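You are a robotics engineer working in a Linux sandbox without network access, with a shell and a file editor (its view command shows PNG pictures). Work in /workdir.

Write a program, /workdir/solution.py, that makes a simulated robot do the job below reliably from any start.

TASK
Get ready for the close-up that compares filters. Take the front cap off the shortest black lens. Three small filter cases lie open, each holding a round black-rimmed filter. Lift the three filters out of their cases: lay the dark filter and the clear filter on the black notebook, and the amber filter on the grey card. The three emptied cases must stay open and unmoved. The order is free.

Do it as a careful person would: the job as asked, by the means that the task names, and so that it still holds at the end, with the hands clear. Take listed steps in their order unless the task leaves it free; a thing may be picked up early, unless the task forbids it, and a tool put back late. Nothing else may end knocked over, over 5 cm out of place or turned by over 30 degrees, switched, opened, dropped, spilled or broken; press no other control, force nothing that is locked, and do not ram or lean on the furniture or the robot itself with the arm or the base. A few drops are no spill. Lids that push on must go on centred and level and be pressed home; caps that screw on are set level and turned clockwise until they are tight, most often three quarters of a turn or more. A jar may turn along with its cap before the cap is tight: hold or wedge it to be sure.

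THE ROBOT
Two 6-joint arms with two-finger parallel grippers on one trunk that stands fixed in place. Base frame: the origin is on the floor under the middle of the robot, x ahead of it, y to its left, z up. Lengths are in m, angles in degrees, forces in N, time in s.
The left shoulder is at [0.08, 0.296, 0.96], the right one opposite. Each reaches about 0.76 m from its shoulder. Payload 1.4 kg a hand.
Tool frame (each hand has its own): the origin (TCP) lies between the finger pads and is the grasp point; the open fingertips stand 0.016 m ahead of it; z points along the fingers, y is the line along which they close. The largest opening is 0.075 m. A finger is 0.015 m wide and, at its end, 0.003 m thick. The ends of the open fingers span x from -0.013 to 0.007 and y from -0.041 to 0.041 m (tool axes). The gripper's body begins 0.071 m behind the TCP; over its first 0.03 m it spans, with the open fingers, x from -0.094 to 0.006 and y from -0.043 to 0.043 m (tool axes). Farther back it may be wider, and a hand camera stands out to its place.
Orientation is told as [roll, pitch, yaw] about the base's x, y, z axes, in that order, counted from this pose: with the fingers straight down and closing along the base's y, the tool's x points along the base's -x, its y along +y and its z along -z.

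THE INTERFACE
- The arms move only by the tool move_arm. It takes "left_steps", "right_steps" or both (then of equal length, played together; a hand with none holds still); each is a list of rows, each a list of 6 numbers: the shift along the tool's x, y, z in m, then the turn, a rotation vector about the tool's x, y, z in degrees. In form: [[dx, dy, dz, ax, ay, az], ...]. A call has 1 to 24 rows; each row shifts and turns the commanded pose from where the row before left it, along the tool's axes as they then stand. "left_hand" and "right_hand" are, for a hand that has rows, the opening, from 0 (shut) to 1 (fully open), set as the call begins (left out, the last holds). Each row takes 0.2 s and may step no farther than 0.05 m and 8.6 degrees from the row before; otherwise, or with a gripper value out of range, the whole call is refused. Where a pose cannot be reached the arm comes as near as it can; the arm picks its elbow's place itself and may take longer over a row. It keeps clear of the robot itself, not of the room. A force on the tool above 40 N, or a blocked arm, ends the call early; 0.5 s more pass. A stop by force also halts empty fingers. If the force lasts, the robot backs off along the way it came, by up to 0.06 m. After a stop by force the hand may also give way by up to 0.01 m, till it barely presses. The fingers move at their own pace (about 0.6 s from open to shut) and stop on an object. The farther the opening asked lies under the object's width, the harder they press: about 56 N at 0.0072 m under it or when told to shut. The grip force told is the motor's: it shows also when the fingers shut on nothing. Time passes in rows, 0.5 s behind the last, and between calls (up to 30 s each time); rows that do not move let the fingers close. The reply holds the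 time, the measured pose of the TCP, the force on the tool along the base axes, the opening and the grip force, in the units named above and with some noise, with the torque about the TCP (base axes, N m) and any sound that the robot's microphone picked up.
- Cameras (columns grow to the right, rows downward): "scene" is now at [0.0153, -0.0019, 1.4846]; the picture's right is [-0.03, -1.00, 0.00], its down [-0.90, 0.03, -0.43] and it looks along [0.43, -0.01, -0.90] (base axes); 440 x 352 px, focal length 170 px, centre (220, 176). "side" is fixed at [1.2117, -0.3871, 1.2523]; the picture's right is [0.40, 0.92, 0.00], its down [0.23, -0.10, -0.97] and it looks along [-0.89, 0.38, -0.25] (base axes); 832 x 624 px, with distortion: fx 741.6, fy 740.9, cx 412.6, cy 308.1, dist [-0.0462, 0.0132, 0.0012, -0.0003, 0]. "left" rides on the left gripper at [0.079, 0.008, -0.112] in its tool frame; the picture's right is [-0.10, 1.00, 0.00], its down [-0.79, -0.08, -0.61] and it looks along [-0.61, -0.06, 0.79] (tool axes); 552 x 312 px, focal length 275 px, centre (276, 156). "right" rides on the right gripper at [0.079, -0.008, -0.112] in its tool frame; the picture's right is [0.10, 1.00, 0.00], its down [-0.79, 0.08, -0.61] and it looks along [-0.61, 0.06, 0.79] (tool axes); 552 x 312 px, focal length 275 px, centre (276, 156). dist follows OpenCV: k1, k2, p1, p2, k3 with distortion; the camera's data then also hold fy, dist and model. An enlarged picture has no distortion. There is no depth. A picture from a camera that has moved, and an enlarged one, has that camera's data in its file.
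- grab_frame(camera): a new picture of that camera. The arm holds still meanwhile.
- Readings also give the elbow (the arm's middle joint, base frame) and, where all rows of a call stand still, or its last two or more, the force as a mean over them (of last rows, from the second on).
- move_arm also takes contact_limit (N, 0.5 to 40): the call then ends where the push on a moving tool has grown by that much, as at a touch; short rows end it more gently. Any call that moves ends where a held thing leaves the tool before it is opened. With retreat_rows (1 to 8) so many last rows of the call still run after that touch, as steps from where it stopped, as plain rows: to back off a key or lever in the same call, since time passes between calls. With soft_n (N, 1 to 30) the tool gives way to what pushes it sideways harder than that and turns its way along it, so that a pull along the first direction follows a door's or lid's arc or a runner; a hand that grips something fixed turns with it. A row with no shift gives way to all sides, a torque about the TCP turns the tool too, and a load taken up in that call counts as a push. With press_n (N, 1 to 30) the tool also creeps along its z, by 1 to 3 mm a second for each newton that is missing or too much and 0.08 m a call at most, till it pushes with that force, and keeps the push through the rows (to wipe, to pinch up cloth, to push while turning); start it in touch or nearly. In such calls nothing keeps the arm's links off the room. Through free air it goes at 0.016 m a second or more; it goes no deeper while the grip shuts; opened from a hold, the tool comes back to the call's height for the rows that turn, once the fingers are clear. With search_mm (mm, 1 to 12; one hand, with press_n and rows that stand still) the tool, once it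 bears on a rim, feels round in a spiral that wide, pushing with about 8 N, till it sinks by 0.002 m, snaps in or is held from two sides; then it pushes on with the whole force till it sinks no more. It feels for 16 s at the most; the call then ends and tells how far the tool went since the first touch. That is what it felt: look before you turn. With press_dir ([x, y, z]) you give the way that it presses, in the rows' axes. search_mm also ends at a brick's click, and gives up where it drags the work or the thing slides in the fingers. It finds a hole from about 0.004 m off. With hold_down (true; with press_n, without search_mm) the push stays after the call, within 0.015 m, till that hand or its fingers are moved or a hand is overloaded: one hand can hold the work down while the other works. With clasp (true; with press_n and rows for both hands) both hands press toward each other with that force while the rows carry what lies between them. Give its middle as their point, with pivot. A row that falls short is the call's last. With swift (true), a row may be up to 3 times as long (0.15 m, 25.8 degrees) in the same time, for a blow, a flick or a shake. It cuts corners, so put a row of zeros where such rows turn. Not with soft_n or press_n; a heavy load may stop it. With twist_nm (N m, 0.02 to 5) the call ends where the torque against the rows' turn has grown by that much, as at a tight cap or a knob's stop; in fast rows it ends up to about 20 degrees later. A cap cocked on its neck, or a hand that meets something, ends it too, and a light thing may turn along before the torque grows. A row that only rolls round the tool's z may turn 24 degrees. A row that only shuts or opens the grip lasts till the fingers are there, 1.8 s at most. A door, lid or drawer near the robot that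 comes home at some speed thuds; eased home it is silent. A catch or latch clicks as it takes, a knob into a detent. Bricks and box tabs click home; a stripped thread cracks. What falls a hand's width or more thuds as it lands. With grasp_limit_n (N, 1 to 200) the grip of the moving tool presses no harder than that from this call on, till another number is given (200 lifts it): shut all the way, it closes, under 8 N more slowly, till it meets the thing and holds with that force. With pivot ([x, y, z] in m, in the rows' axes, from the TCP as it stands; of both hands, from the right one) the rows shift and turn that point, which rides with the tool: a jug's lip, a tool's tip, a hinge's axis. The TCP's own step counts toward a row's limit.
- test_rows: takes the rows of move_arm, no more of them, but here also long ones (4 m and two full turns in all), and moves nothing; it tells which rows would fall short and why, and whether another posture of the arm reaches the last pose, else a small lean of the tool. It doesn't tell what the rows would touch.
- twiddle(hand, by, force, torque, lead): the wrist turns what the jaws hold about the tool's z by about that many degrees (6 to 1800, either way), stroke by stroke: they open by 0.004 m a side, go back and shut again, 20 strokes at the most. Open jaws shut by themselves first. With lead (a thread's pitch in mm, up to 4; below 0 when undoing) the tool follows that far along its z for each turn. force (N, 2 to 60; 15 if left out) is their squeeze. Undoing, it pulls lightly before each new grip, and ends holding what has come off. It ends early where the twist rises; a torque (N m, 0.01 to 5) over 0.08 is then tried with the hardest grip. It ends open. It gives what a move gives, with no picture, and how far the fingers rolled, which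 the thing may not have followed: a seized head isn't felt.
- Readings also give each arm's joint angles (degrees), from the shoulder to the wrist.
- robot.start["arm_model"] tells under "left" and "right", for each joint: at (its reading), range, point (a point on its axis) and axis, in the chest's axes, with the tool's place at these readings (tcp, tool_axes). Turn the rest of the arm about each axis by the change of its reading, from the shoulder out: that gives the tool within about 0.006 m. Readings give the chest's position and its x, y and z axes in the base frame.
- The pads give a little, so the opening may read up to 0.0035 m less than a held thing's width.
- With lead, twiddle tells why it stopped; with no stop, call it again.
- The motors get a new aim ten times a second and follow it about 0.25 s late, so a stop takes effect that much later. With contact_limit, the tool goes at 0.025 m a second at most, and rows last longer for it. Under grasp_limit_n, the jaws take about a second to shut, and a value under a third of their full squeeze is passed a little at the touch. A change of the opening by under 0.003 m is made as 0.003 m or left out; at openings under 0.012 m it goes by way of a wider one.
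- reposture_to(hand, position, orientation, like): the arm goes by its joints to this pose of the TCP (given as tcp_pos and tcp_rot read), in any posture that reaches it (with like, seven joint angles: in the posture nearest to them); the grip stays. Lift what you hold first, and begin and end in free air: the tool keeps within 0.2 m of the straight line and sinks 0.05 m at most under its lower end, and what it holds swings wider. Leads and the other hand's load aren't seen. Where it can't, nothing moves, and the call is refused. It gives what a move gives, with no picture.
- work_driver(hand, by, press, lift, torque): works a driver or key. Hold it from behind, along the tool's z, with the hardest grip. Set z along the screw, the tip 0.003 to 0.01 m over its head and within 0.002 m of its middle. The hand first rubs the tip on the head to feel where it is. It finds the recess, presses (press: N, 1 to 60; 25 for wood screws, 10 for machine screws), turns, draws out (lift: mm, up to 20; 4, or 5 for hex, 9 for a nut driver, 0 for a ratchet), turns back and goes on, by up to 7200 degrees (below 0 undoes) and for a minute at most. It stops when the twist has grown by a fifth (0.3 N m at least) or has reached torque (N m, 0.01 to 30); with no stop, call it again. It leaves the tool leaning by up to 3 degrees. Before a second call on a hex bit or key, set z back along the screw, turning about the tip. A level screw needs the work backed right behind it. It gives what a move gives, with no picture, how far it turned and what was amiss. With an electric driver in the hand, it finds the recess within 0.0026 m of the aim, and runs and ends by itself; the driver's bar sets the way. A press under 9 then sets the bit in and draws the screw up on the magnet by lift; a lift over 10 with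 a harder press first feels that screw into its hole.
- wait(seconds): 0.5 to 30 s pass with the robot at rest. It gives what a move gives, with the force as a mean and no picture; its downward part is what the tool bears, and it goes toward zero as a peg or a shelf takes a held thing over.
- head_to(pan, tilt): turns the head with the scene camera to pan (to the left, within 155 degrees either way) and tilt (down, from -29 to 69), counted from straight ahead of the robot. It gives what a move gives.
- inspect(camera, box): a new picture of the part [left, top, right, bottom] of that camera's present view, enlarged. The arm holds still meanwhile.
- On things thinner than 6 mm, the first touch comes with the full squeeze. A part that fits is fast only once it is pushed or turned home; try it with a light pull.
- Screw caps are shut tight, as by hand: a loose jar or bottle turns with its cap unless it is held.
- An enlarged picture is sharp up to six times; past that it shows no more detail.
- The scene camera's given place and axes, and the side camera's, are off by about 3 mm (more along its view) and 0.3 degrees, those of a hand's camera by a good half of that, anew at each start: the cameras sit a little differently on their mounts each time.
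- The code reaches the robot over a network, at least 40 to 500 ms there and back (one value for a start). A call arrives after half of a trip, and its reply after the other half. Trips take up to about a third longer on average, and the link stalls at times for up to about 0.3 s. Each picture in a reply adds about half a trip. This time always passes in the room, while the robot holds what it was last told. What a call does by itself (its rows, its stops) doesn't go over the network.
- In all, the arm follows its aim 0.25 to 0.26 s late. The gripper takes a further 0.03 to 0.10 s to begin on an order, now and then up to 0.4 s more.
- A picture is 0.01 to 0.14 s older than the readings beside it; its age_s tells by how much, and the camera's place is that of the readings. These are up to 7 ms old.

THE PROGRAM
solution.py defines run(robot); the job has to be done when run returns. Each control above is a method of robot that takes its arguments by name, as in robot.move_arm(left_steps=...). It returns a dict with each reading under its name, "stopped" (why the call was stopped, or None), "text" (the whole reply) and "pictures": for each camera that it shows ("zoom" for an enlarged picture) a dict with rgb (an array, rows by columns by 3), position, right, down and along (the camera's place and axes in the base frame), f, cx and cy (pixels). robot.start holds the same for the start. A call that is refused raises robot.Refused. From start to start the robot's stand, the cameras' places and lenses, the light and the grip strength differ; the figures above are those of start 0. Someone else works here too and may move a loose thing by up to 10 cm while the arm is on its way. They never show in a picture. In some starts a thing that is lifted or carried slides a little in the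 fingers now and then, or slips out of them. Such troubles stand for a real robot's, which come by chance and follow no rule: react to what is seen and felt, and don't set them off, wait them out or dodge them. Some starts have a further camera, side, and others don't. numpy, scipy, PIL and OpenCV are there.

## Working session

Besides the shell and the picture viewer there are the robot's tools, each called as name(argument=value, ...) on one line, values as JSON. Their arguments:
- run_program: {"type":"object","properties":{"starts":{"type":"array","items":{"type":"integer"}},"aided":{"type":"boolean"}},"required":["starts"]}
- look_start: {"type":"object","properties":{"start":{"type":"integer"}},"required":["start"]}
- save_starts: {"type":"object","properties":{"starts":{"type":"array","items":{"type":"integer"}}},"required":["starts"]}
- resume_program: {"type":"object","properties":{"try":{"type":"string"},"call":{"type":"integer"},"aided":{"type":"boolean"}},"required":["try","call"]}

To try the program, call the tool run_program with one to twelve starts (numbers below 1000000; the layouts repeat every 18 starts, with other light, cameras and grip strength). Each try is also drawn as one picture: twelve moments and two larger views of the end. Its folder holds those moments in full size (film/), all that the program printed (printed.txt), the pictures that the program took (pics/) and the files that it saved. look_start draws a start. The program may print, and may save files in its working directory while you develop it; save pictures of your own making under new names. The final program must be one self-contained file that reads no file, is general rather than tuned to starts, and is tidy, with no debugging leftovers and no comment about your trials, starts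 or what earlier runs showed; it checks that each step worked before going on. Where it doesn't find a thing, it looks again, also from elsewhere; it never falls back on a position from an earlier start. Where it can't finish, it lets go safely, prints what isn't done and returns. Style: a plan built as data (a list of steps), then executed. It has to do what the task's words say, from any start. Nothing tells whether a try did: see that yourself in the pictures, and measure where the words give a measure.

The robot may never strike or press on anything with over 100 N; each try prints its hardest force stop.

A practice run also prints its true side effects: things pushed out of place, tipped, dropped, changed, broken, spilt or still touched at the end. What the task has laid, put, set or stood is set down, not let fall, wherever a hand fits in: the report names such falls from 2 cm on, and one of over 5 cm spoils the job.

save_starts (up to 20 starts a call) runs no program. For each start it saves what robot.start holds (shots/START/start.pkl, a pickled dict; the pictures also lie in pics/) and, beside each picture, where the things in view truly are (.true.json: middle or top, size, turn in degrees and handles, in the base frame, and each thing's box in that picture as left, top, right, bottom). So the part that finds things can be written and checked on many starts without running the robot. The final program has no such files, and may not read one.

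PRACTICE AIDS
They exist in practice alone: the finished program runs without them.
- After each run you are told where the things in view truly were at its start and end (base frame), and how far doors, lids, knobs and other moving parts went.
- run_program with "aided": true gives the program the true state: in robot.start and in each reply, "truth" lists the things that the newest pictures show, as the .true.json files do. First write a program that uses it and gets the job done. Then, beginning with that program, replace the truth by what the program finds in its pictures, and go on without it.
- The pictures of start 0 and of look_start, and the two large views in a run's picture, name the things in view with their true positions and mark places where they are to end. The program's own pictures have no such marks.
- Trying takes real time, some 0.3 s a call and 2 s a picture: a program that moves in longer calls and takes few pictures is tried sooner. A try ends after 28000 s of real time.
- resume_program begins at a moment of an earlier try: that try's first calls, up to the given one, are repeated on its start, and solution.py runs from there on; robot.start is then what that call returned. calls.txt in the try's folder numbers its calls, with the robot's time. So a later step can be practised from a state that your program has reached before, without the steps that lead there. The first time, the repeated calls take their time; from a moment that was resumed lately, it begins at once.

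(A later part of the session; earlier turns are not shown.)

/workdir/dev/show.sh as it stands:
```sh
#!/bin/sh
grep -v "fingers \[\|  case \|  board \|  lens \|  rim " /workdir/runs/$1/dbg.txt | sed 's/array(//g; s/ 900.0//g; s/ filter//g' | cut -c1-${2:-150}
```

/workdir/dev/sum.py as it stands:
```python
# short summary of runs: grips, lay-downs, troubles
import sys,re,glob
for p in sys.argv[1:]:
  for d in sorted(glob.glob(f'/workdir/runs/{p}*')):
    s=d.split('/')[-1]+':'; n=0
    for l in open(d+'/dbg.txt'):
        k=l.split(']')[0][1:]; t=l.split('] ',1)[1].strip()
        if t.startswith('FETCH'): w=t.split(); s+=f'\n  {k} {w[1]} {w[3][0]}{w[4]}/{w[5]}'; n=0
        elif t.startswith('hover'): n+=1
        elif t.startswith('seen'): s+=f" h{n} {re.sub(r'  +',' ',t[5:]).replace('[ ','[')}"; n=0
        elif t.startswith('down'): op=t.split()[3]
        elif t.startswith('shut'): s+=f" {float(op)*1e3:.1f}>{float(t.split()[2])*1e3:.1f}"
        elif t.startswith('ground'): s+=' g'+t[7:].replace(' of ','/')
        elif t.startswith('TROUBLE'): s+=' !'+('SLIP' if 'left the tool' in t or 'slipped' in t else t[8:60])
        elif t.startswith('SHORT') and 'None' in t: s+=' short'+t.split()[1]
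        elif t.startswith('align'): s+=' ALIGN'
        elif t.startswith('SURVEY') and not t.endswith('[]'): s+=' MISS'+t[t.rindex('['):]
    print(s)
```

run_program(starts=[18,19,23,24,25,26,27,28])

```text
start 18: the program ran to its end; ended at 414 s after 288 calls; force stops 0; side effects: none; picture: runs/039_start18/film.png
truly, at the start (base frame, m): standard prime lens middle [0.48, -0.12, 0.936], turned -90.0 degrees; 58mm neutral density filter middle [0.511, 0.36, 0.907], turned 115.0 degrees; notebook middle [0.49, 0.1, 0.906], turned -90.0 degrees; 58mm UV filter middle [0.51, 0.26, 0.907], turned 55.0 degrees; 58mm warming filter middle [0.51, -0.22, 0.907], turned 115.0 degrees; plastic grey card middle [0.49, -0.34, 0.901], turned -90.0 degrees; 58mm UV filter case middle [0.51, 0.26, 0.904], turned 90.0 degrees; 58mm warming filter case middle [0.51, -0.22, 0.904], turned 90.0 degrees; standard prime rear cap middle [0.48, -0.12, 0.907], turned -90.0 degrees; standard lens focus ring middle [0.48, -0.12, 0.949], turned to 0.0 degrees (shut 0.0, open 110.0); standard prime front cap middle [0.48, -0.12, 0.965], turned -90.0 degrees; 58mm neutral density filter case middle [0.51, 0.36, 0.904], turned 90.0 degrees; 58mm UV filter case lid middle [0.589, 0.26, 0.905], turned to 175.0 degrees (shut 0.0, open 175.0); 58mm warming filter case lid middle [0.589, -0.22, 0.905], turned to 175.0 degrees (shut 0.0, open 175.0); 58mm neutral density filter case lid middle [0.589, 0.36, 0.905], turned to 175.0 degrees (shut 0.0, open 175.0)
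truly, at the end (base frame, m): standard prime lens middle [0.482, -0.119, 0.936], turned -89.0 degrees; 58mm neutral density filter middle [0.451, 0.113, 0.916], turned 40.0 degrees; notebook middle [0.49, 0.1, 0.906], turned -90.0 degrees; 58mm UV filter middle [0.521, 0.105, 0.916], turned 76.0 degrees; 58mm warming filter middle [0.491, -0.34, 0.905], turned 154.0 degrees; plastic grey card middle [0.49, -0.34, 0.901], turned -90.0 degrees; 58mm neutral density filter case middle [0.51, 0.361, 0.904], turned 90.0 degrees; 58mm UV filter case middle [0.509, 0.26, 0.904], turned 89.0 degrees; 58mm neutral density filter case lid middle [0.589, 0.361, 0.905], turned to 175.0 degrees (shut 0.0, open 175.0); 58mm warming filter case middle [0.51, -0.22, 0.904], turned 90.0 degrees; 58mm UV filter case lid middle [0.588, 0.259, 0.905], turned to 175.0 degrees (shut 0.0, open 175.0)
truly, parts that move: standard lens focus ring turns from 0 (shut) to 110 (open) degrees: 0 at the start, 0 to 0.1 on the way, 0.1 at the end; 58mm UV filter case lid turns from 0 (shut) to 175 (open) degrees: 175 at the start, 175 to 175 on the way, 175 at the end; 58mm warming filter case lid turns from 0 (shut) to 175 (open) degrees: 175 at the start, 175 to 175 on the way, 175 at the end; 58mm neutral density filter case lid turns from 0 (shut) to 175 (open) degrees: 175 at the start, 175 to 175 on the way, 175 at the end; 77mm polarizing filter case lid turns from 0 (shut) to 175 (open) degrees: -0 at the start, -0 to -0 on the way, -0 at the end; 77mm polarizer ring turns from 0 (shut) to 360 (open) degrees: -0 at the start, -0 to -0 on the way, -0 at the end; standard prime focus switch slides from 0 (shut) to 4 (open) mm: 0 at the start, 0 to 0 on the way, 0 at the end; wide lens focus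 ring turns from 0 (shut) to 110 (open) degrees: 0 at the start, 0 to 0 on the way, 0 at the end
front cap: the hand camera does not find it where it was

start 19: the program ran to its end; ended at 301 s after 195 calls; force stops 0; side effects: none; picture: runs/039_start19/film.png
truly, at the start (base frame, m): standard prime lens middle [0.48, -0.17, 0.936], turned -90.0 degrees; 58mm neutral density filter middle [0.511, 0.31, 0.907], turned 115.0 degrees; notebook middle [0.49, 0.05, 0.906], turned -90.0 degrees; 58mm UV filter middle [0.51, 0.21, 0.907], turned 55.0 degrees; 58mm warming filter middle [0.51, -0.27, 0.907], turned 115.0 degrees; plastic grey card middle [0.49, -0.39, 0.901], turned -90.0 degrees; standard prime rear cap middle [0.48, -0.17, 0.907], turned -90.0 degrees; standard lens focus ring middle [0.48, -0.17, 0.949], turned to 0.0 degrees (shut 0.0, open 110.0); standard prime front cap middle [0.48, -0.17, 0.965], turned -90.0 degrees; 58mm warming filter case middle [0.51, -0.27, 0.904], turned 90.0 degrees; 58mm UV filter case middle [0.51, 0.21, 0.904], turned 90.0 degrees; 58mm neutral density filter case middle [0.51, 0.31, 0.904], turned 90.0 degrees; 58mm warming filter case lid middle [0.589, -0.27, 0.905], turned to 175.0 degrees (shut 0.0, open 175.0); 58mm UV filter case lid middle [0.589, 0.21, 0.905], turned to 175.0 degrees (shut 0.0, open 175.0); 58mm neutral density filter case lid middle [0.589, 0.31, 0.905], turned to 175.0 degrees (shut 0.0, open 175.0)
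truly, at the end (base frame, m): standard prime lens middle [0.48, -0.17, 0.936], turned -90.0 degrees; 58mm neutral density filter middle [0.446, 0.064, 0.916], turned 35.0 degrees; notebook middle [0.49, 0.05, 0.906], turned -90.0 degrees; 58mm UV filter middle [0.524, 0.056, 0.916], turned 72.0 degrees; 58mm warming filter middle [0.494, -0.391, 0.905], turned 151.0 degrees; plastic grey card middle [0.49, -0.39, 0.901], turned -90.0 degrees; 58mm neutral density filter case middle [0.51, 0.31, 0.904], turned 90.0 degrees; 58mm warming filter case middle [0.508, -0.271, 0.904], turned 91.0 degrees; 58mm neutral density filter case lid middle [0.589, 0.31, 0.905], turned to 175.0 degrees (shut 0.0, open 175.0); 58mm UV filter case middle [0.511, 0.211, 0.904], turned 89.0 degrees; standard lens focus ring middle [0.48, -0.17, 0.949], turned to -0.0 degrees (shut 0.0, open 110.0); 58mm warming filter case lid middle [0.587, -0.269, 0.905], turned to 175.0 degrees (shut 0.0, open 175.0); standard prime rear cap middle [0.48, -0.17, 0.907], turned -90.0 degrees; standard prime front cap middle [0.416, -0.111, 0.904], turned -162.0 degrees
truly, parts that move: standard lens focus ring turns from 0 (shut) to 110 (open) degrees: 0 at the start, 0 to 0 on the way, -0 at the end; 58mm warming filter case lid turns from 0 (shut) to 175 (open) degrees: 175 at the start, 175 to 175 on the way, 175 at the end; 58mm UV filter case lid turns from 0 (shut) to 175 (open) degrees: 175 at the start, 175 to 175 on the way, 175 at the end; 58mm neutral density filter case lid turns from 0 (shut) to 175 (open) degrees: 175 at the start, 175 to 175 on the way, 175 at the end; 77mm polarizing filter case lid turns from 0 (shut) to 175 (open) degrees: -0 at the start, -0 to -0 on the way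, -0 at the end; 77mm polarizer ring turns from 0 (shut) to 360 (open) degrees: -0 at the start, -0 to -0 on the way, -0 at the end; standard prime focus switch slides from 0 (shut) to 4 (open) mm: 0 at the start, 0 to 0 on the way, 0 at the end; wide lens focus ring turns from 0 (shut) to 110 (open) degrees: 0 at the start, 0 to 0 on the way, 0 at the end

start 23: the program ran to its end; ended at 261 s after 201 calls; force stops 0; side effects: none; picture: runs/039_start23/film.png
truly, at the start (base frame, m): standard prime lens middle [0.53, -0.12, 0.936], turned -90.0 degrees; 58mm neutral density filter middle [0.561, 0.36, 0.907], turned 115.0 degrees; notebook middle [0.54, 0.1, 0.906], turned -90.0 degrees; 58mm UV filter middle [0.56, 0.26, 0.907], turned 55.0 degrees; 58mm warming filter middle [0.56, -0.22, 0.907], turned 115.0 degrees; plastic grey card middle [0.54, -0.34, 0.901], turned -90.0 degrees; 58mm UV filter case middle [0.56, 0.26, 0.904], turned 90.0 degrees; 58mm neutral density filter case middle [0.56, 0.36, 0.904], turned 90.0 degrees; 58mm warming filter case middle [0.56, -0.22, 0.904], turned 90.0 degrees; standard prime rear cap middle [0.53, -0.12, 0.907], turned -90.0 degrees; standard lens focus ring middle [0.53, -0.12, 0.949], turned to 0.0 degrees (shut 0.0, open 110.0); standard prime front cap middle [0.53, -0.12, 0.965], turned -90.0 degrees; 58mm UV filter case lid middle [0.639, 0.26, 0.905], turned to 175.0 degrees (shut 0.0, open 175.0); 58mm neutral density filter case lid middle [0.639, 0.36, 0.905], turned to 175.0 degrees (shut 0.0, open 175.0); 58mm warming filter case lid middle [0.639, -0.22, 0.905], turned to 175.0 degrees (shut 0.0, open 175.0)
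truly, at the end (base frame, m): standard prime lens middle [0.53, -0.12, 0.936], turned -90.0 degrees; 58mm neutral density filter middle [0.49, 0.086, 0.916], turned 48.0 degrees; notebook middle [0.54, 0.1, 0.906], turned -90.0 degrees; 58mm UV filter middle [0.566, 0.083, 0.916], turned 77.0 degrees; 58mm warming filter middle [0.541, -0.336, 0.905], turned 64.0 degrees; plastic grey card middle [0.542, -0.34, 0.901], turned -90.0 degrees; 58mm neutral density filter case middle [0.561, 0.361, 0.904], turned 90.0 degrees; standard prime front cap middle [0.468, -0.174, 0.904], turned -156.0 degrees; 58mm UV filter case middle [0.56, 0.261, 0.904], turned 89.0 degrees; 58mm neutral density filter case lid middle [0.64, 0.361, 0.905], turned to 175.0 degrees (shut 0.0, open 175.0); 58mm warming filter case middle [0.559, -0.219, 0.904], turned 90.0 degrees
truly, parts that move: standard lens focus ring turns from 0 (shut) to 110 (open) degrees: 0 at the start, 0 to 1.4 on the way, 1.4 at the end; 58mm UV filter case lid turns from 0 (shut) to 175 (open) degrees: 175 at the start, 175 to 175 on the way, 175 at the end; 58mm neutral density filter case lid turns from 0 (shut) to 175 (open) degrees: 175 at the start, 175 to 175 on the way, 175 at the end; 58mm warming filter case lid turns from 0 (shut) to 175 (open) degrees: 175 at the start, 175 to 175 on the way, 175 at the end; 77mm polarizing filter case lid turns from 0 (shut) to 175 (open) degrees: -0 at the start, -0 to -0 on the way, -0 at the end; 77mm polarizer ring turns from 0 (shut) to 360 (open) degrees: -0 at the start, -0 to -0 on the way, -0 at the end; standard prime focus switch slides from 0 (shut) to 4 (open) mm: 0 at the start, 0 to 0 on the way, 0 at the end; wide lens focus ring turns from 0 (shut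) to 110 (open) degrees: 0 at the start, 0 to 0 on the way, 0 at the end
front cap: the right arm stopped: stopped in row 15 (right hand): the held thing left the tool; the commanded pose is now the measured one

start 24: the program ran to its end; ended at 392 s after 227 calls; force stops 0; side effects: prime cap on the floor; 58mm neutral density filter was let fall 2 cm into its place; picture: runs/039_start24/film.png
truly, at the start (base frame, m): standard prime lens middle [0.48, -0.12, 0.936], turned -90.0 degrees; 58mm neutral density filter middle [0.511, 0.36, 0.907], turned 115.0 degrees; notebook middle [0.49, 0.1, 0.906], turned -90.0 degrees; 58mm UV filter middle [0.51, 0.26, 0.907], turned 55.0 degrees; 58mm warming filter middle [0.51, -0.22, 0.907], turned 115.0 degrees; plastic grey card middle [0.49, -0.34, 0.901], turned -90.0 degrees; 58mm UV filter case middle [0.51, 0.26, 0.904], turned 90.0 degrees; 58mm warming filter case middle [0.51, -0.22, 0.904], turned 90.0 degrees; 58mm neutral density filter case middle [0.51, 0.36, 0.904], turned 90.0 degrees; standard prime rear cap middle [0.48, -0.12, 0.907], turned -90.0 degrees; standard lens focus ring middle [0.48, -0.12, 0.949], turned to 0.0 degrees (shut 0.0, open 110.0); standard prime front cap middle [0.48, -0.12, 0.965], turned -90.0 degrees; 58mm UV filter case lid middle [0.589, 0.26, 0.905], turned to 175.0 degrees (shut 0.0, open 175.0); 58mm warming filter case lid middle [0.589, -0.22, 0.905], turned to 175.0 degrees (shut 0.0, open 175.0); 58mm neutral density filter case lid middle [0.589, 0.36, 0.905], turned to 175.0 degrees (shut 0.0, open 175.0)
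truly, at the end (base frame, m): standard prime lens middle [0.48, -0.12, 0.936], turned -90.0 degrees; 58mm neutral density filter middle [0.442, 0.11, 0.916], turned 38.0 degrees; notebook middle [0.49, 0.1, 0.906], turned -90.0 degrees; 58mm UV filter middle [0.509, 0.118, 0.916], turned 84.0 degrees; 58mm warming filter middle [0.491, -0.337, 0.905], turned 154.0 degrees; plastic grey card middle [0.49, -0.34, 0.901], turned -90.0 degrees; 58mm neutral density filter case middle [0.509, 0.364, 0.904], turned 89.0 degrees; 58mm UV filter case middle [0.509, 0.26, 0.904], turned 90.0 degrees; 58mm neutral density filter case lid middle [0.588, 0.362, 0.905], turned to 175.0 degrees (shut 0.0, open 175.0); 58mm warming filter case middle [0.51, -0.22, 0.904], turned 90.0 degrees; 58mm UV filter case lid middle [0.588, 0.259, 0.905], turned to 175.0 degrees (shut 0.0, open 175.0)
truly, parts that move: standard lens focus ring turns from 0 (shut) to 110 (open) degrees: 0 at the start, 0 to 0 on the way, 0 at the end; 58mm UV filter case lid turns from 0 (shut) to 175 (open) degrees: 175 at the start, 175 to 175 on the way, 175 at the end; 58mm warming filter case lid turns from 0 (shut) to 175 (open) degrees: 175 at the start, 175 to 175 on the way, 175 at the end; 58mm neutral density filter case lid turns from 0 (shut) to 175 (open) degrees: 175 at the start, 175 to 175 on the way, 175 at the end; 77mm polarizing filter case lid turns from 0 (shut) to 175 (open) degrees: -0 at the start, -0 to -0 on the way, -0 at the end; 77mm polarizer ring turns from 0 (shut) to 360 (open) degrees: -0 at the start, -0 to -0 on the way, -0 at the end; standard prime focus switch slides from 0 (shut) to 4 (open) mm: 0 at the start, 0 to 0 on the way, 0 at the end; 77mm UV filter case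 lid turns from 0 (shut) to 175 (open) degrees: -0 at the start, -0 to -0 on the way, -0 at the end
front cap: it slipped out of the fingers
clear filter: the left arm stopped: stopped in row 15 (left hand): the held thing left the tool; the commanded pose is now the measured one
dark filter: the left arm stopped: stopped in row 24 (left hand): the held thing left the tool; the commanded pose is now the measured one
Not done: the front cap is not seen lying on the table.

start 25: the program ran to its end; ended at 360 s after 220 calls; force stops 0; side effects: none; picture: runs/039_start25/film.png
truly, at the start (base frame, m): standard prime lens middle [0.48, -0.17, 0.936], turned -90.0 degrees; 58mm neutral density filter middle [0.511, 0.31, 0.907], turned 115.0 degrees; notebook middle [0.49, 0.05, 0.906], turned -90.0 degrees; 58mm UV filter middle [0.51, 0.21, 0.907], turned 55.0 degrees; 58mm warming filter middle [0.51, -0.27, 0.907], turned 115.0 degrees; plastic grey card middle [0.49, -0.39, 0.901], turned -90.0 degrees; standard prime rear cap middle [0.48, -0.17, 0.907], turned -90.0 degrees; standard lens focus ring middle [0.48, -0.17, 0.949], turned to 0.0 degrees (shut 0.0, open 110.0); 58mm warming filter case middle [0.51, -0.27, 0.904], turned 90.0 degrees; standard prime front cap middle [0.48, -0.17, 0.965], turned -90.0 degrees; 58mm UV filter case middle [0.51, 0.21, 0.904], turned 90.0 degrees; 58mm neutral density filter case middle [0.51, 0.31, 0.904], turned 90.0 degrees; 58mm warming filter case lid middle [0.589, -0.27, 0.905], turned to 175.0 degrees (shut 0.0, open 175.0); 58mm UV filter case lid middle [0.589, 0.21, 0.905], turned to 175.0 degrees (shut 0.0, open 175.0); 58mm neutral density filter case lid middle [0.589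, 0.31, 0.905], turned to 175.0 degrees (shut 0.0, open 175.0)
truly, at the end (base frame, m): standard prime lens middle [0.48, -0.17, 0.936], turned -90.0 degrees; 58mm neutral density filter middle [0.44, 0.061, 0.916], turned 35.0 degrees; notebook middle [0.49, 0.05, 0.906], turned -90.0 degrees; 58mm UV filter middle [0.519, 0.047, 0.916], turned 72.0 degrees; 58mm warming filter middle [0.495, -0.379, 0.905], turned 145.0 degrees; plastic grey card middle [0.494, -0.392, 0.901], turned -92.0 degrees; 58mm neutral density filter case middle [0.507, 0.311, 0.904], turned 87.0 degrees; 58mm warming filter case middle [0.509, -0.271, 0.904], turned 90.0 degrees; standard lens focus ring middle [0.48, -0.17, 0.949], turned to 0.2 degrees (shut 0.0, open 110.0); 58mm neutral density filter case lid middle [0.586, 0.307, 0.905], turned to 175.0 degrees (shut 0.0, open 175.0); standard prime rear cap middle [0.48, -0.17, 0.907], turned -90.0 degrees; 58mm warming filter case lid middle [0.588, -0.271, 0.905], turned to 175.0 degrees (shut 0.0, open 175.0); 58mm UV filter case middle [0.511, 0.211, 0.904], turned 89.0 degrees
truly, parts that move: standard lens focus ring turns from 0 (shut) to 110 (open) degrees: 0 at the start, 0 to 0.3 on the way, 0.2 at the end; 58mm warming filter case lid turns from 0 (shut) to 175 (open) degrees: 175 at the start, 175 to 175 on the way, 175 at the end; 58mm UV filter case lid turns from 0 (shut) to 175 (open) degrees: 175 at the start, 175 to 175 on the way, 175 at the end; 58mm neutral density filter case lid turns from 0 (shut) to 175 (open) degrees: 175 at the start, 175 to 175 on the way, 175 at the end; 77mm polarizing filter case lid turns from 0 (shut) to 175 (open) degrees: -0 at the start, -0 to -0 on the way, -0 at the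 end; 77mm polarizer ring turns from 0 (shut) to 360 (open) degrees: -0 at the start, -0 to -0 on the way, -0 at the end; standard prime focus switch slides from 0 (shut) to 4 (open) mm: 0 at the start, 0 to 0 on the way, 0 at the end; 58mm polarizing filter case lid turns from 0 (shut) to 175 (open) degrees: -0 at the start, -0 to -0 on the way, -0 at the end
front cap: the right arm stopped: stopped in row 6 (right hand): the arm was blocked (hand on something outside); the commanded pose is now the measured one
dark filter: the left arm stopped: stopped in row 6 (left hand): the held thing left the tool; the commanded pose is now the measured one

start 26: the program ran to its end; ended at 313 s after 221 calls; force stops 0; side effects: none; picture: runs/039_start26/film.png
truly, at the start (base frame, m): standard prime lens middle [0.53, -0.12, 0.936], turned -90.0 degrees; 58mm neutral density filter middle [0.561, 0.36, 0.907], turned 115.0 degrees; notebook middle [0.54, 0.1, 0.906], turned -90.0 degrees; 58mm UV filter middle [0.56, 0.26, 0.907], turned 55.0 degrees; 58mm warming filter middle [0.56, -0.22, 0.907], turned 115.0 degrees; plastic grey card middle [0.54, -0.34, 0.901], turned -90.0 degrees; 58mm UV filter case middle [0.56, 0.26, 0.904], turned 90.0 degrees; 58mm neutral density filter case middle [0.56, 0.36, 0.904], turned 90.0 degrees; 58mm warming filter case middle [0.56, -0.22, 0.904], turned 90.0 degrees; standard prime rear cap middle [0.53, -0.12, 0.907], turned -90.0 degrees; standard lens focus ring middle [0.53, -0.12, 0.949], turned to 0.0 degrees (shut 0.0, open 110.0); standard prime front cap middle [0.53, -0.12, 0.965], turned -90.0 degrees; 58mm UV filter case lid middle [0.639, 0.26, 0.905], turned to 175.0 degrees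 (shut 0.0, open 175.0); 58mm neutral density filter case lid middle [0.639, 0.36, 0.905], turned to 175.0 degrees (shut 0.0, open 175.0); 58mm warming filter case lid middle [0.639, -0.22, 0.905], turned to 175.0 degrees (shut 0.0, open 175.0)
truly, at the end (base frame, m): standard prime lens middle [0.531, -0.121, 0.936], turned -90.0 degrees; 58mm neutral density filter middle [0.496, 0.099, 0.916], turned 70.0 degrees; notebook middle [0.54, 0.1, 0.906], turned -90.0 degrees; 58mm UV filter middle [0.576, 0.096, 0.916], turned 78.0 degrees; 58mm warming filter middle [0.545, -0.331, 0.905], turned 68.0 degrees; plastic grey card middle [0.544, -0.34, 0.901], turned -90.0 degrees; 58mm neutral density filter case middle [0.561, 0.36, 0.904], turned 90.0 degrees; 58mm UV filter case middle [0.561, 0.259, 0.904], turned 90.0 degrees; 58mm neutral density filter case lid middle [0.64, 0.36, 0.905], turned to 175.0 degrees (shut 0.0, open 175.0); 58mm warming filter case middle [0.559, -0.22, 0.904], turned 90.0 degrees
truly, parts that move: standard lens focus ring turns from 0 (shut) to 110 (open) degrees: 0 at the start, 0 to 1.5 on the way, 1.5 at the end; 58mm UV filter case lid turns from 0 (shut) to 175 (open) degrees: 175 at the start, 175 to 175 on the way, 175 at the end; 58mm neutral density filter case lid turns from 0 (shut) to 175 (open) degrees: 175 at the start, 175 to 175 on the way, 175 at the end; 58mm warming filter case lid turns from 0 (shut) to 175 (open) degrees: 175 at the start, 175 to 175 on the way, 175 at the end; 77mm polarizing filter case lid turns from 0 (shut) to 175 (open) degrees: -0 at the start, -0 to -0 on the way, -0 at the end; 77mm polarizer ring turns from 0 (shut) to 360 (open) degrees: -0 at the start, -0 to -0 on the way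, -0 at the end; standard prime focus switch slides from 0 (shut) to 4 (open) mm: 0 at the start, 0 to 0 on the way, 0 at the end; 58mm polarizing filter case lid turns from 0 (shut) to 175 (open) degrees: -0 at the start, -0 to -0 on the way, -0 at the end
dark filter: the left arm stopped: stopped in row 15 (left hand): the held thing left the tool; the commanded pose is now the measured one

start 27: the program ran to its end; ended at 258 s after 171 calls; force stops 0; side effects: none; picture: runs/039_start27/film.png
truly, at the start (base frame, m): standard prime lens middle [0.48, -0.12, 0.936], turned -90.0 degrees; 58mm neutral density filter middle [0.511, 0.36, 0.907], turned 115.0 degrees; notebook middle [0.49, 0.1, 0.906], turned -90.0 degrees; 58mm UV filter middle [0.51, 0.26, 0.907], turned 55.0 degrees; 58mm warming filter middle [0.51, -0.22, 0.907], turned 115.0 degrees; plastic grey card middle [0.49, -0.34, 0.901], turned -90.0 degrees; 58mm UV filter case middle [0.51, 0.26, 0.904], turned 90.0 degrees; 58mm warming filter case middle [0.51, -0.22, 0.904], turned 90.0 degrees; standard prime rear cap middle [0.48, -0.12, 0.907], turned -90.0 degrees; standard lens focus ring middle [0.48, -0.12, 0.949], turned to 0.0 degrees (shut 0.0, open 110.0); standard prime front cap middle [0.48, -0.12, 0.965], turned -90.0 degrees; 58mm neutral density filter case middle [0.51, 0.36, 0.904], turned 90.0 degrees; 58mm UV filter case lid middle [0.589, 0.26, 0.905], turned to 175.0 degrees (shut 0.0, open 175.0); 58mm warming filter case lid middle [0.589, -0.22, 0.905], turned to 175.0 degrees (shut 0.0, open 175.0); 58mm neutral density filter case lid middle [0.589, 0.36, 0.905], turned to 175.0 degrees (shut 0.0, open 175.0)
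truly, at the end (base frame, m): standard prime lens middle [0.479, -0.12, 0.936], turned -90.0 degrees; 58mm neutral density filter middle [0.441, 0.109, 0.916], turned 44.0 degrees; notebook middle [0.49, 0.1, 0.906], turned -90.0 degrees; 58mm UV filter middle [0.519, 0.098, 0.916], turned 76.0 degrees; 58mm warming filter middle [0.485, -0.334, 0.905], turned -177.0 degrees; plastic grey card middle [0.49, -0.34, 0.901], turned -90.0 degrees; 58mm neutral density filter case middle [0.507, 0.362, 0.904], turned 89.0 degrees; 58mm UV filter case middle [0.51, 0.261, 0.904], turned 89.0 degrees; 58mm neutral density filter case lid middle [0.586, 0.361, 0.905], turned to 175.0 degrees (shut 0.0, open 175.0); 58mm warming filter case middle [0.509, -0.22, 0.904], turned 90.0 degrees; 58mm UV filter case lid middle [0.589, 0.26, 0.905], turned to 175.0 degrees (shut 0.0, open 175.0)
truly, parts that move: standard lens focus ring turns from 0 (shut) to 110 (open) degrees: 0 at the start, 0 to 4.2 on the way, 4.2 at the end; 58mm UV filter case lid turns from 0 (shut) to 175 (open) degrees: 175 at the start, 175 to 175 on the way, 175 at the end; 58mm warming filter case lid turns from 0 (shut) to 175 (open) degrees: 175 at the start, 175 to 175 on the way, 175 at the end; 58mm neutral density filter case lid turns from 0 (shut) to 175 (open) degrees: 175 at the start, 175 to 175 on the way, 175 at the end; 77mm polarizing filter case lid turns from 0 (shut) to 175 (open) degrees: -0 at the start, -0 to -0 on the way, -0 at the end; 77mm polarizer ring turns from 0 (shut) to 360 (open) degrees: -0 at the start, -0 to -0 on the way, -0 at the end; standard prime focus switch slides from 0 (shut) to 4 (open) mm: 0 at the start, 0 to 0 on the way, 0 at the end; wide lens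 focus ring turns from 0 (shut) to 110 (open) degrees: 0 at the start, 0 to 0 on the way, 0 at the end
amber filter: the right arm stopped: stopped in row 12 (right hand): the held thing left the tool; the commanded pose is now the measured one
dark filter: the left arm stopped: stopped in row 24 (left hand): the held thing left the tool; the commanded pose is now the measured one

start 28: the program ran to its end; ended at 268 s after 196 calls; force stops 0; side effects: none; picture: runs/039_start28/film.png
truly, at the start (base frame, m): standard prime lens middle [0.48, -0.17, 0.936], turned -90.0 degrees; 58mm neutral density filter middle [0.511, 0.31, 0.907], turned 115.0 degrees; notebook middle [0.49, 0.05, 0.906], turned -90.0 degrees; 58mm UV filter middle [0.51, 0.21, 0.907], turned 55.0 degrees; 58mm warming filter middle [0.51, -0.27, 0.907], turned 115.0 degrees; plastic grey card middle [0.49, -0.39, 0.901], turned -90.0 degrees; standard prime focus switch middle [0.485, -0.208, 0.931], slid to 0.0 (shut 0.0, open 0.004); standard prime rear cap middle [0.48, -0.17, 0.907], turned -90.0 degrees; standard lens focus ring middle [0.48, -0.17, 0.949], turned to 0.0 degrees (shut 0.0, open 110.0); standard prime front cap middle [0.48, -0.17, 0.965], turned -90.0 degrees; 58mm warming filter case middle [0.51, -0.27, 0.904], turned 90.0 degrees; 58mm UV filter case middle [0.51, 0.21, 0.904], turned 90.0 degrees; 58mm neutral density filter case middle [0.51, 0.31, 0.904], turned 90.0 degrees; 58mm warming filter case lid middle [0.589, -0.27, 0.905], turned to 175.0 degrees (shut 0.0, open 175.0); 58mm UV filter case lid middle [0.589, 0.21, 0.905], turned to 175.0 degrees (shut 0.0, open 175.0); 58mm neutral density filter case lid middle [0.589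, 0.31, 0.905], turned to 175.0 degrees (shut 0.0, open 175.0)
truly, at the end (base frame, m): standard prime lens middle [0.482, -0.171, 0.936], turned -90.0 degrees; 58mm neutral density filter middle [0.453, 0.049, 0.916], turned 37.0 degrees; notebook middle [0.49, 0.05, 0.906], turned -90.0 degrees; 58mm UV filter middle [0.523, 0.048, 0.916], turned 73.0 degrees; 58mm warming filter middle [0.488, -0.388, 0.905], turned 150.0 degrees; plastic grey card middle [0.49, -0.394, 0.901], turned -90.0 degrees; 58mm neutral density filter case middle [0.509, 0.311, 0.904], turned 90.0 degrees; 58mm warming filter case middle [0.509, -0.27, 0.904], turned 90.0 degrees; standard lens focus ring middle [0.482, -0.171, 0.949], turned to 0.8 degrees (shut 0.0, open 110.0); 58mm neutral density filter case lid middle [0.588, 0.311, 0.905], turned to 175.0 degrees (shut 0.0, open 175.0); 58mm UV filter case middle [0.51, 0.21, 0.904], turned 89.0 degrees; 58mm warming filter case lid middle [0.588, -0.27, 0.905], turned to 175.0 degrees (shut 0.0, open 175.0); standard prime rear cap middle [0.482, -0.171, 0.907], turned -90.0 degrees
truly, parts that move: standard prime focus switch slides from 0 (shut) to 4 (open) mm: 0 at the start, 0 to 0 on the way, 0 at the end; standard lens focus ring turns from 0 (shut) to 110 (open) degrees: 0 at the start, 0 to 1.2 on the way, 0.8 at the end; 58mm warming filter case lid turns from 0 (shut) to 175 (open) degrees: 175 at the start, 175 to 175 on the way, 175 at the end; 58mm UV filter case lid turns from 0 (shut) to 175 (open) degrees: 175 at the start, 175 to 175 on the way, 175 at the end; 58mm neutral density filter case lid turns from 0 (shut) to 175 (open) degrees: 175 at the start, 175 to 175 on the way, 175 at the end; 77mm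 polarizing filter case lid turns from 0 (shut) to 175 (open) degrees: -0 at the start, -0 to -0 on the way, -0 at the end; 77mm polarizer ring turns from 0 (shut) to 360 (open) degrees: -0 at the start, -0 to -0 on the way, -0 at the end; wide lens focus ring turns from 0 (shut) to 110 (open) degrees: 0 at the start, 0 to 0 on the way, 0 at the end
```

```bash
cd /workdir; python dev/sum.py 039; dev/show.sh 039_start24 170 | grep -v "refine\|faint" | head -70
```

```text
039_start18:
  9 front r55/87 h2 [2.1 0.6 -0.5 -0.4] 63.1>59.3 !the hand camera does not find it where it was
  59 front r55/87 h3 [5.0 0.5 4.1 -0.4] h2 [0.9 0.1 4.7 -0.4] h4 [-0.5 0.2 0.6 -0.1] 63.1>59.3
  171 amber r20/-44 h2 [0.2 -0.1 -0.0 -0.1] 63.9>59.2 g0/81
  209 clear l20/-45 h2 [2.3 -0.1 0.6 -0.0] 64.1>59.1 g0/81
  245 dark l16/48 h2 [0.4 -0.4 0.5 -0.3] 64.0>59.1 g0/81
039_start19:
  9 front r55/81 h2 [0.0 -0.7 -0.2 0.0] 63.0>59.2
  73 amber r16/-46 h5 [-2.2 2.1 0.4 0.4] 64.0>59.6 g0/79
  118 clear l24/-46 h2 [1.3 0.8 -0.2 -0.0] 64.4>59.0 g0/81
  154 dark l16/46 h4 [-0.5 -0.6 1.2 0.2] 63.8>59.0 g0/82
039_start23:
  9 front r55/84 h2 [0.1 -1.4 0.2 -0.5] 62.9>59.2 !SLIP
  72 amber r24/44 h3 [1.0 1.3 -0.1 0.0] 63.8>59.0 g0/83
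  114 clear l32/-45 h4 [0.5 1.4 0.7 0.0] 63.8>59.0 g0/82
  155 dark l24/42 h4 [-2.1 0.8 1.5 -0.3] 64.3>59.2 g0/83
039_start24:
  9 front r55/87 h2 [1.5 -0.1 -0.5 -0.0] 62.9>59.5 !SLIP MISS['front cap'] MISS['front cap'] ALIGN MISS['front cap'] ALIGN MISS['front cap']
  77 amber r20/-44 h5 [-0.3 -0.6 -0.3 -0.4] 63.2>59.5 g0/80 MISS['front cap'] MISS['front cap'] ALIGN MISS['front cap'] ALIGN MISS['front cap']
  134 clear l20/-46 h2 [-0.2 -1.1 -0.4 0.1] 63.9>59.2 !SLIP MISS['front cap'] MISS['front cap'] ALIGN MISS['front cap'] ALIGN MISS['front cap']
  172 dark l16/42 h1 [-1.2 1.2 -0.1 0.5] 63.9>57.5 h2 [-0.5 -0.4 0.4 -0.7] 63.6>59.2 !SLIP MISS['front cap'] MISS['front cap'] ALIGN MISS['front cap'] ALIGN MISS['front cap']
039_start25:
  9 front r55/84 h2 [1.7 -0.2 0.6 -0.8] 62.9>59.3 !the right arm stopped: stopped in row 6 (right hand)
  76 amber r16/-46 h3 [0.8 0.1 0.2 -0.7] 64.1>59.5 g0/79
  117 clear l24/-47 h3 [-0.5 1.0 0.2 0.1] 63.8>59.0 g0/81
  155 dark l16/46 h2 [-1.7 -0.3 1.7 0.5] 63.8>57.8 !SLIP
  179 dark l16/46 h2 [-1.3 0.7 -0.1 0.4] 63.6>59.0 g0/81
039_start26:
  9 front r55/81 h4 [-0.1 -1.3 -0.1 -0.1] 63.2>59.2
  82 amber r28/44 h2 [0.1 0.5 -0.3 0.1] 63.5>59.0 g0/83
  122 clear l32/-44 h3 [0.8 0.7 0.2 0.1] 64.1>59.2 g0/81
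  162 dark l28/47 h2 [0.2 0.9 0.9 0.2] 64.1>57.8 !SLIP
  186 dark l20/-6 h2 [-0.8 0.0 -3.9 0.2] 69.7>59.6 g0/78
039_start27:
  9 front r55/87 h2 [2.2 -1.0 0.1 -0.4] 63.0>59.3
  83 amber r20/-49 h4 [-1.5 0.3 0.2 -0.3] 63.9>59.5 !SLIP
  110 clear l20/-45 h3 [-0.1 1.1 -0.4 -0.0] 63.9>59.1 g0/80
  146 dark l16/48 h2 [-0.6 0.8 0.1 -0.0] 64.0>58.8 !SLIP
039_start28:
  9 front r55/81 h2 [1.1 -1.4 -0.1 -0.1] 63.0>59.4
  77 amber r16/-46 h3 [0.7 0.0 0.2 -0.4] 64.1>59.4 g0/79
  121 clear l24/-46 h3 [-0.5 0.5 0.1 0.1] 64.1>59.0 g0/81
  160 dark l16/47 h1 [-2.2 0.2 0.3 0.5] 64.1>58.0 g0/82
[9] SURVEY {'dark ': [502.9, 356.8]), 'clear': [503.0, 258.0]), 'amber': [ 499.6, -218.4]), 'front': [ 471.0, -118.7])} {'notebook': ([483.0,  96.9,]), 0), 'grey card': (
[9] PAIR [[-90, 84], [87, -90]]
[9] FETCH front cap right 55 87 [470.0 -30.0]
[13]   sight C [ 484.0 -118.4  901.7] [-2.4 -2.0  0.0] 0.65
[16]   sight C [ 485.9 -118.4  902.3] [-2.0 -2.1 -0.0] 0.65
[16]  hover [ 1.9 -0.7  5.0  0.4]
[18]   sight C [ 485.6 -118.7  901.6] [-2.2 -2.1 -0.0] 0.65
[18]  hover [ 0.3  0.1 -0.2  0.3]
[19]    down 10.6 w 0.0629 0.2 tip [ 482.9 -116.1  976.7] lag [ 0.5 -1.1 -1.9] F [2.8, -0.7, 0.9]
[20]    down 7.6 w 0.0629 0.0 tip [ 483.1 -116.6  973.7] lag [ 0.6 -1.5 -2.4] F [6.2, 0.3, 2.5]
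[21]    down 6.2 w 0.0629 0.0 tip [ 483.0 -116.4  972.3] lag [ 0.4 -1.2 -1.4] F [3.7, 0.4, 2.0]
[22]    down 4.0 w 0.0629 0.0 tip [ 483.6 -116.1  970.1] lag [ 0.9 -0.8 -1.1] F [2.8, 1.1, 1.7]
[23]    down -0.0 w 0.0629 0.1 tip [ 482.6 -116.7  966.1] lag [-0.1 -1.3 -2.6] F [2.8, 0.0, 1.2]
[24]    down -0.8 w 0.0629 0.1 tip [ 483.5 -116.0  965.4] lag [ 0.7 -0.6 -0.8] F [5.4, 1.1, 2.2]
[25]  rest [ 0.5 -0.0 -0.7 -0.1]
[26]   sight C [ 485.5 -119.3  901.5] [-1.8 -2.2 -0.0] 0.66
[26]  seen [ 1.5 -0.1 -0.5 -0.0]
[27]  shut w 0.0595 11.2 tip [ 483.2 -115.5  965.5] lag [ 0.5 -0.2 -3.2] F [2.2, 0.1, -0.4]
[31]   sight C [ 474.8 -116.5  894.8] [-3.1  5.6 -0.0] 0.72
[33]   sight C [ 478.3 -121.0  895.9] [-3.2  6.1  0.0] 0.42
[33]  hover [-2.6 -4.3  5.8  0.8]
[35]   sight C [ 479.0 -119.8  896.6] [-3.3  6.0  0.0] 0.63
[35]  hover [ 1.6 -1.0  1.5 -0.0]
[37]   sight C [ 478.5 -121.5  896.9] [-3.3  6.0  0.0] 0.65
[37]  in [-25.2   2.6  -0.1  -0.1]
[39]   sight C [ 478.0 -121.3  897.3] [-3.3  6.0  0.0] 0.65
[39]  in [-5.6 -0.4 -2.0  0.1]
[41]   sight C [ 477.9 -121.2  897.7] [-3.3  6.2  0.0] 0.64
[41]  in [-0.0  0.5 -2.2  0.2]
[43]  barrel w 0.0697 32.3 tip [483.0 -99.3 929.5] lag [1.1 1.0 0.3] F [1.6, -0.7, 1.5]
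[45]  pull 2.0 [1.9 1.4 5.9] [ 0.5  0.9 -1.0] w 0.0592 11.9 tip [ 485.2 -114.3  971.5] lag [-0.8 -2.4 -7.8] F [-2.5, 0.1, -2.2]
[47]  pull 3.5 [ 4.7  4.5 14.8] [ 0.7  1.0 -1.7] w 0.0592 11.8 tip [ 488.0 -111.2  980.4] lag [-0.0 -2.0 -9.5] F [4.0, 0.2, 0.9]
[56]  up w 0.0598 0.5 tip [ 488.7 -110.1  990.6] lag [ 0.6 -0.9 -9.0] F [-0.5, -0.4, -3.3]
[56] TROUBLE it slipped out of the fingers
[64]   letters 0.104
[64] SURVEY {'dark ': [502.9, 356.9]), 'clear': [503.3, 258.0]), 'amber': [ 499.6, -218.4])} {'notebook': ([483.0,  96.9,]), 0), 'grey card': ([ 481.2, -336.4, ]), 88)} [
[69] SURVEY {'dark ': [502.9, 356.9]), 'clear': [503.3, 258.0]), 'amber': [ 499.6, -218.4])} {'notebook': ([483.0,  96.9,]), 0), 'grey card': ([ 481.2, -336.4, ]), 88)} [
[73]   align [-0.3  1.7  3.3] 0.74
[73] SURVEY {'dark ': [502.9, 356.9]), 'clear': [503.3, 258.0]), 'amber': [ 499.6, -218.4])} {'notebook': ([483.0,  96.9,]), 0), 'grey card': ([ 481.2, -336.4, ]), 88)} [
[77] SHORT 5 stopped in row 14 (right hand): the held thing left the tool; the commanded pose is now the measured one
[77]   align [-1.3 -1.0  2.0] 0.68
[77] SURVEY {'dark ': [502.9, 356.9]), 'clear': [503.3, 258.0]), 'amber': [ 499.6, -218.4])} {'notebook': ([483.0,  96.9,]), 0), 'grey card': ([ 481.2, -336.4, ]), 88)} [
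[77] FETCH amber right 20 -44 [ 481.2 -336.4  902.0]
[80]   sight C [ 513.0 -223.1  899.0] [-1.1  0.5  1.7] 0.79
[80]   sight L [ 503.9 -214.0  913.3] [ 2.3  5.4 -0.1] 0.62
[83]   sight C [ 511.3 -222.6  899.1] [-1.2  0.5  1.9] 0.8
[83]  hover [ 3.2  0.5  6.1 -0.2]
[85]   sight C [ 512.7 -221.9  899.2] [-1.7  1.3  1.1] 0.7
[85]  hover [-0.3 -3.1 -5.1  0.3]
[87]   sight C [ 511.6 -221.4  899.6] [-1.3  0.5  1.9] 0.79
[87]  hover [ 2.1  1.4  7.5 -0.1]
[89]   sight C [ 511.9 -221.4  899.9] [-1.2  0.4  1.9] 0.78
[89]  hover [-0.5  0.0 -5.9 -0.5]
[91]   sight C [ 511.6 -221.3  900.1] [-1.2  0.4  1.9] 0.77
[91]  hover [-0.3 -0.4 -3.1 -0.5]
[92]    down 4.9 w 0.0636 0.1 tip [ 510.8 -220.5  913.5] lag [ 0.5 -1.4 -3.2] F [4.3, 0.8, 2.0]
[93]    down 1.5 w 0.0636 0.0 tip [ 510.3 -220.4  910.1] lag [-0.1 -1.3 -4.1] F [5.4, 1.5, 0.9]
[94]    down 0.0 w 0.0636 0.1 tip [ 510.5 -220.7  908.6] lag [ 0.2 -1.5 -3.1] F [7.4, 2.4, 2.5]
[95]    down -0.4 w 0.0632 0.1 tip [ 510.6 -220.6  908.2] lag [ 0.3 -1.4 -1.0] F [7.2, 3.1, 4.0]
[96]  rest [-0.3 -0.5 -0.2 -0.4]
[97]   sight C [ 511.6 -221.2  900.2] [-1.2  0.4  1.9] 0.78
[97]  seen [-0.3 -0.6 -0.3 -0.4]
[98]  shut w 0.0595 8.3 tip [ 511.1 -220.3  908.6] lag [ 0.7 -1.1 -3.1] F [5.3, 1.1, 1.9]
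[99]  up w 0.0595 9.4 tip [ 509.6 -220.5  932.3] lag [-0.8 -1.3 -5.4] F [-2.9, -0.7, -3.3]
[100]  over w 0.0595 9.3 tip [ 493.8 -337.2  932.5] lag [ 0.5  1.8 -5.3] F [7.9, 0.2, 2.1]
[101]    down 11.5 w 0.0595 8.5 tip [ 493.2 -338.3  919.1] lag [-0.1  0.7 -3.8] F [8.9, 0.0, 0.9]
[102]    down 9.0 w 0.0595 8.7 tip [ 492.7 -338.1  916.6] lag [-0.7  0.9 -3.8] F [1.2, 0.9, 0.4]
[103]    down 8.3 w 0.0595 8.6 tip [ 493.6 -338.3  915.9] lag [ 0.3  0.7 -2.0] F [5.2, 0.1, 2.0]
[104]    down 5.8 w 0.0595 9.2 tip [ 493.2 -338.4  913.4] lag [-0.1  0.6 -2.0] F [3.8, 0.1, 1.1]
[105]    down 4.1 w 0.0595 8.7 tip [ 493.5 -338.2  911.7] lag [ 0.2  0.8 -1.2] F [4.6, 0.4, 1.1]
```

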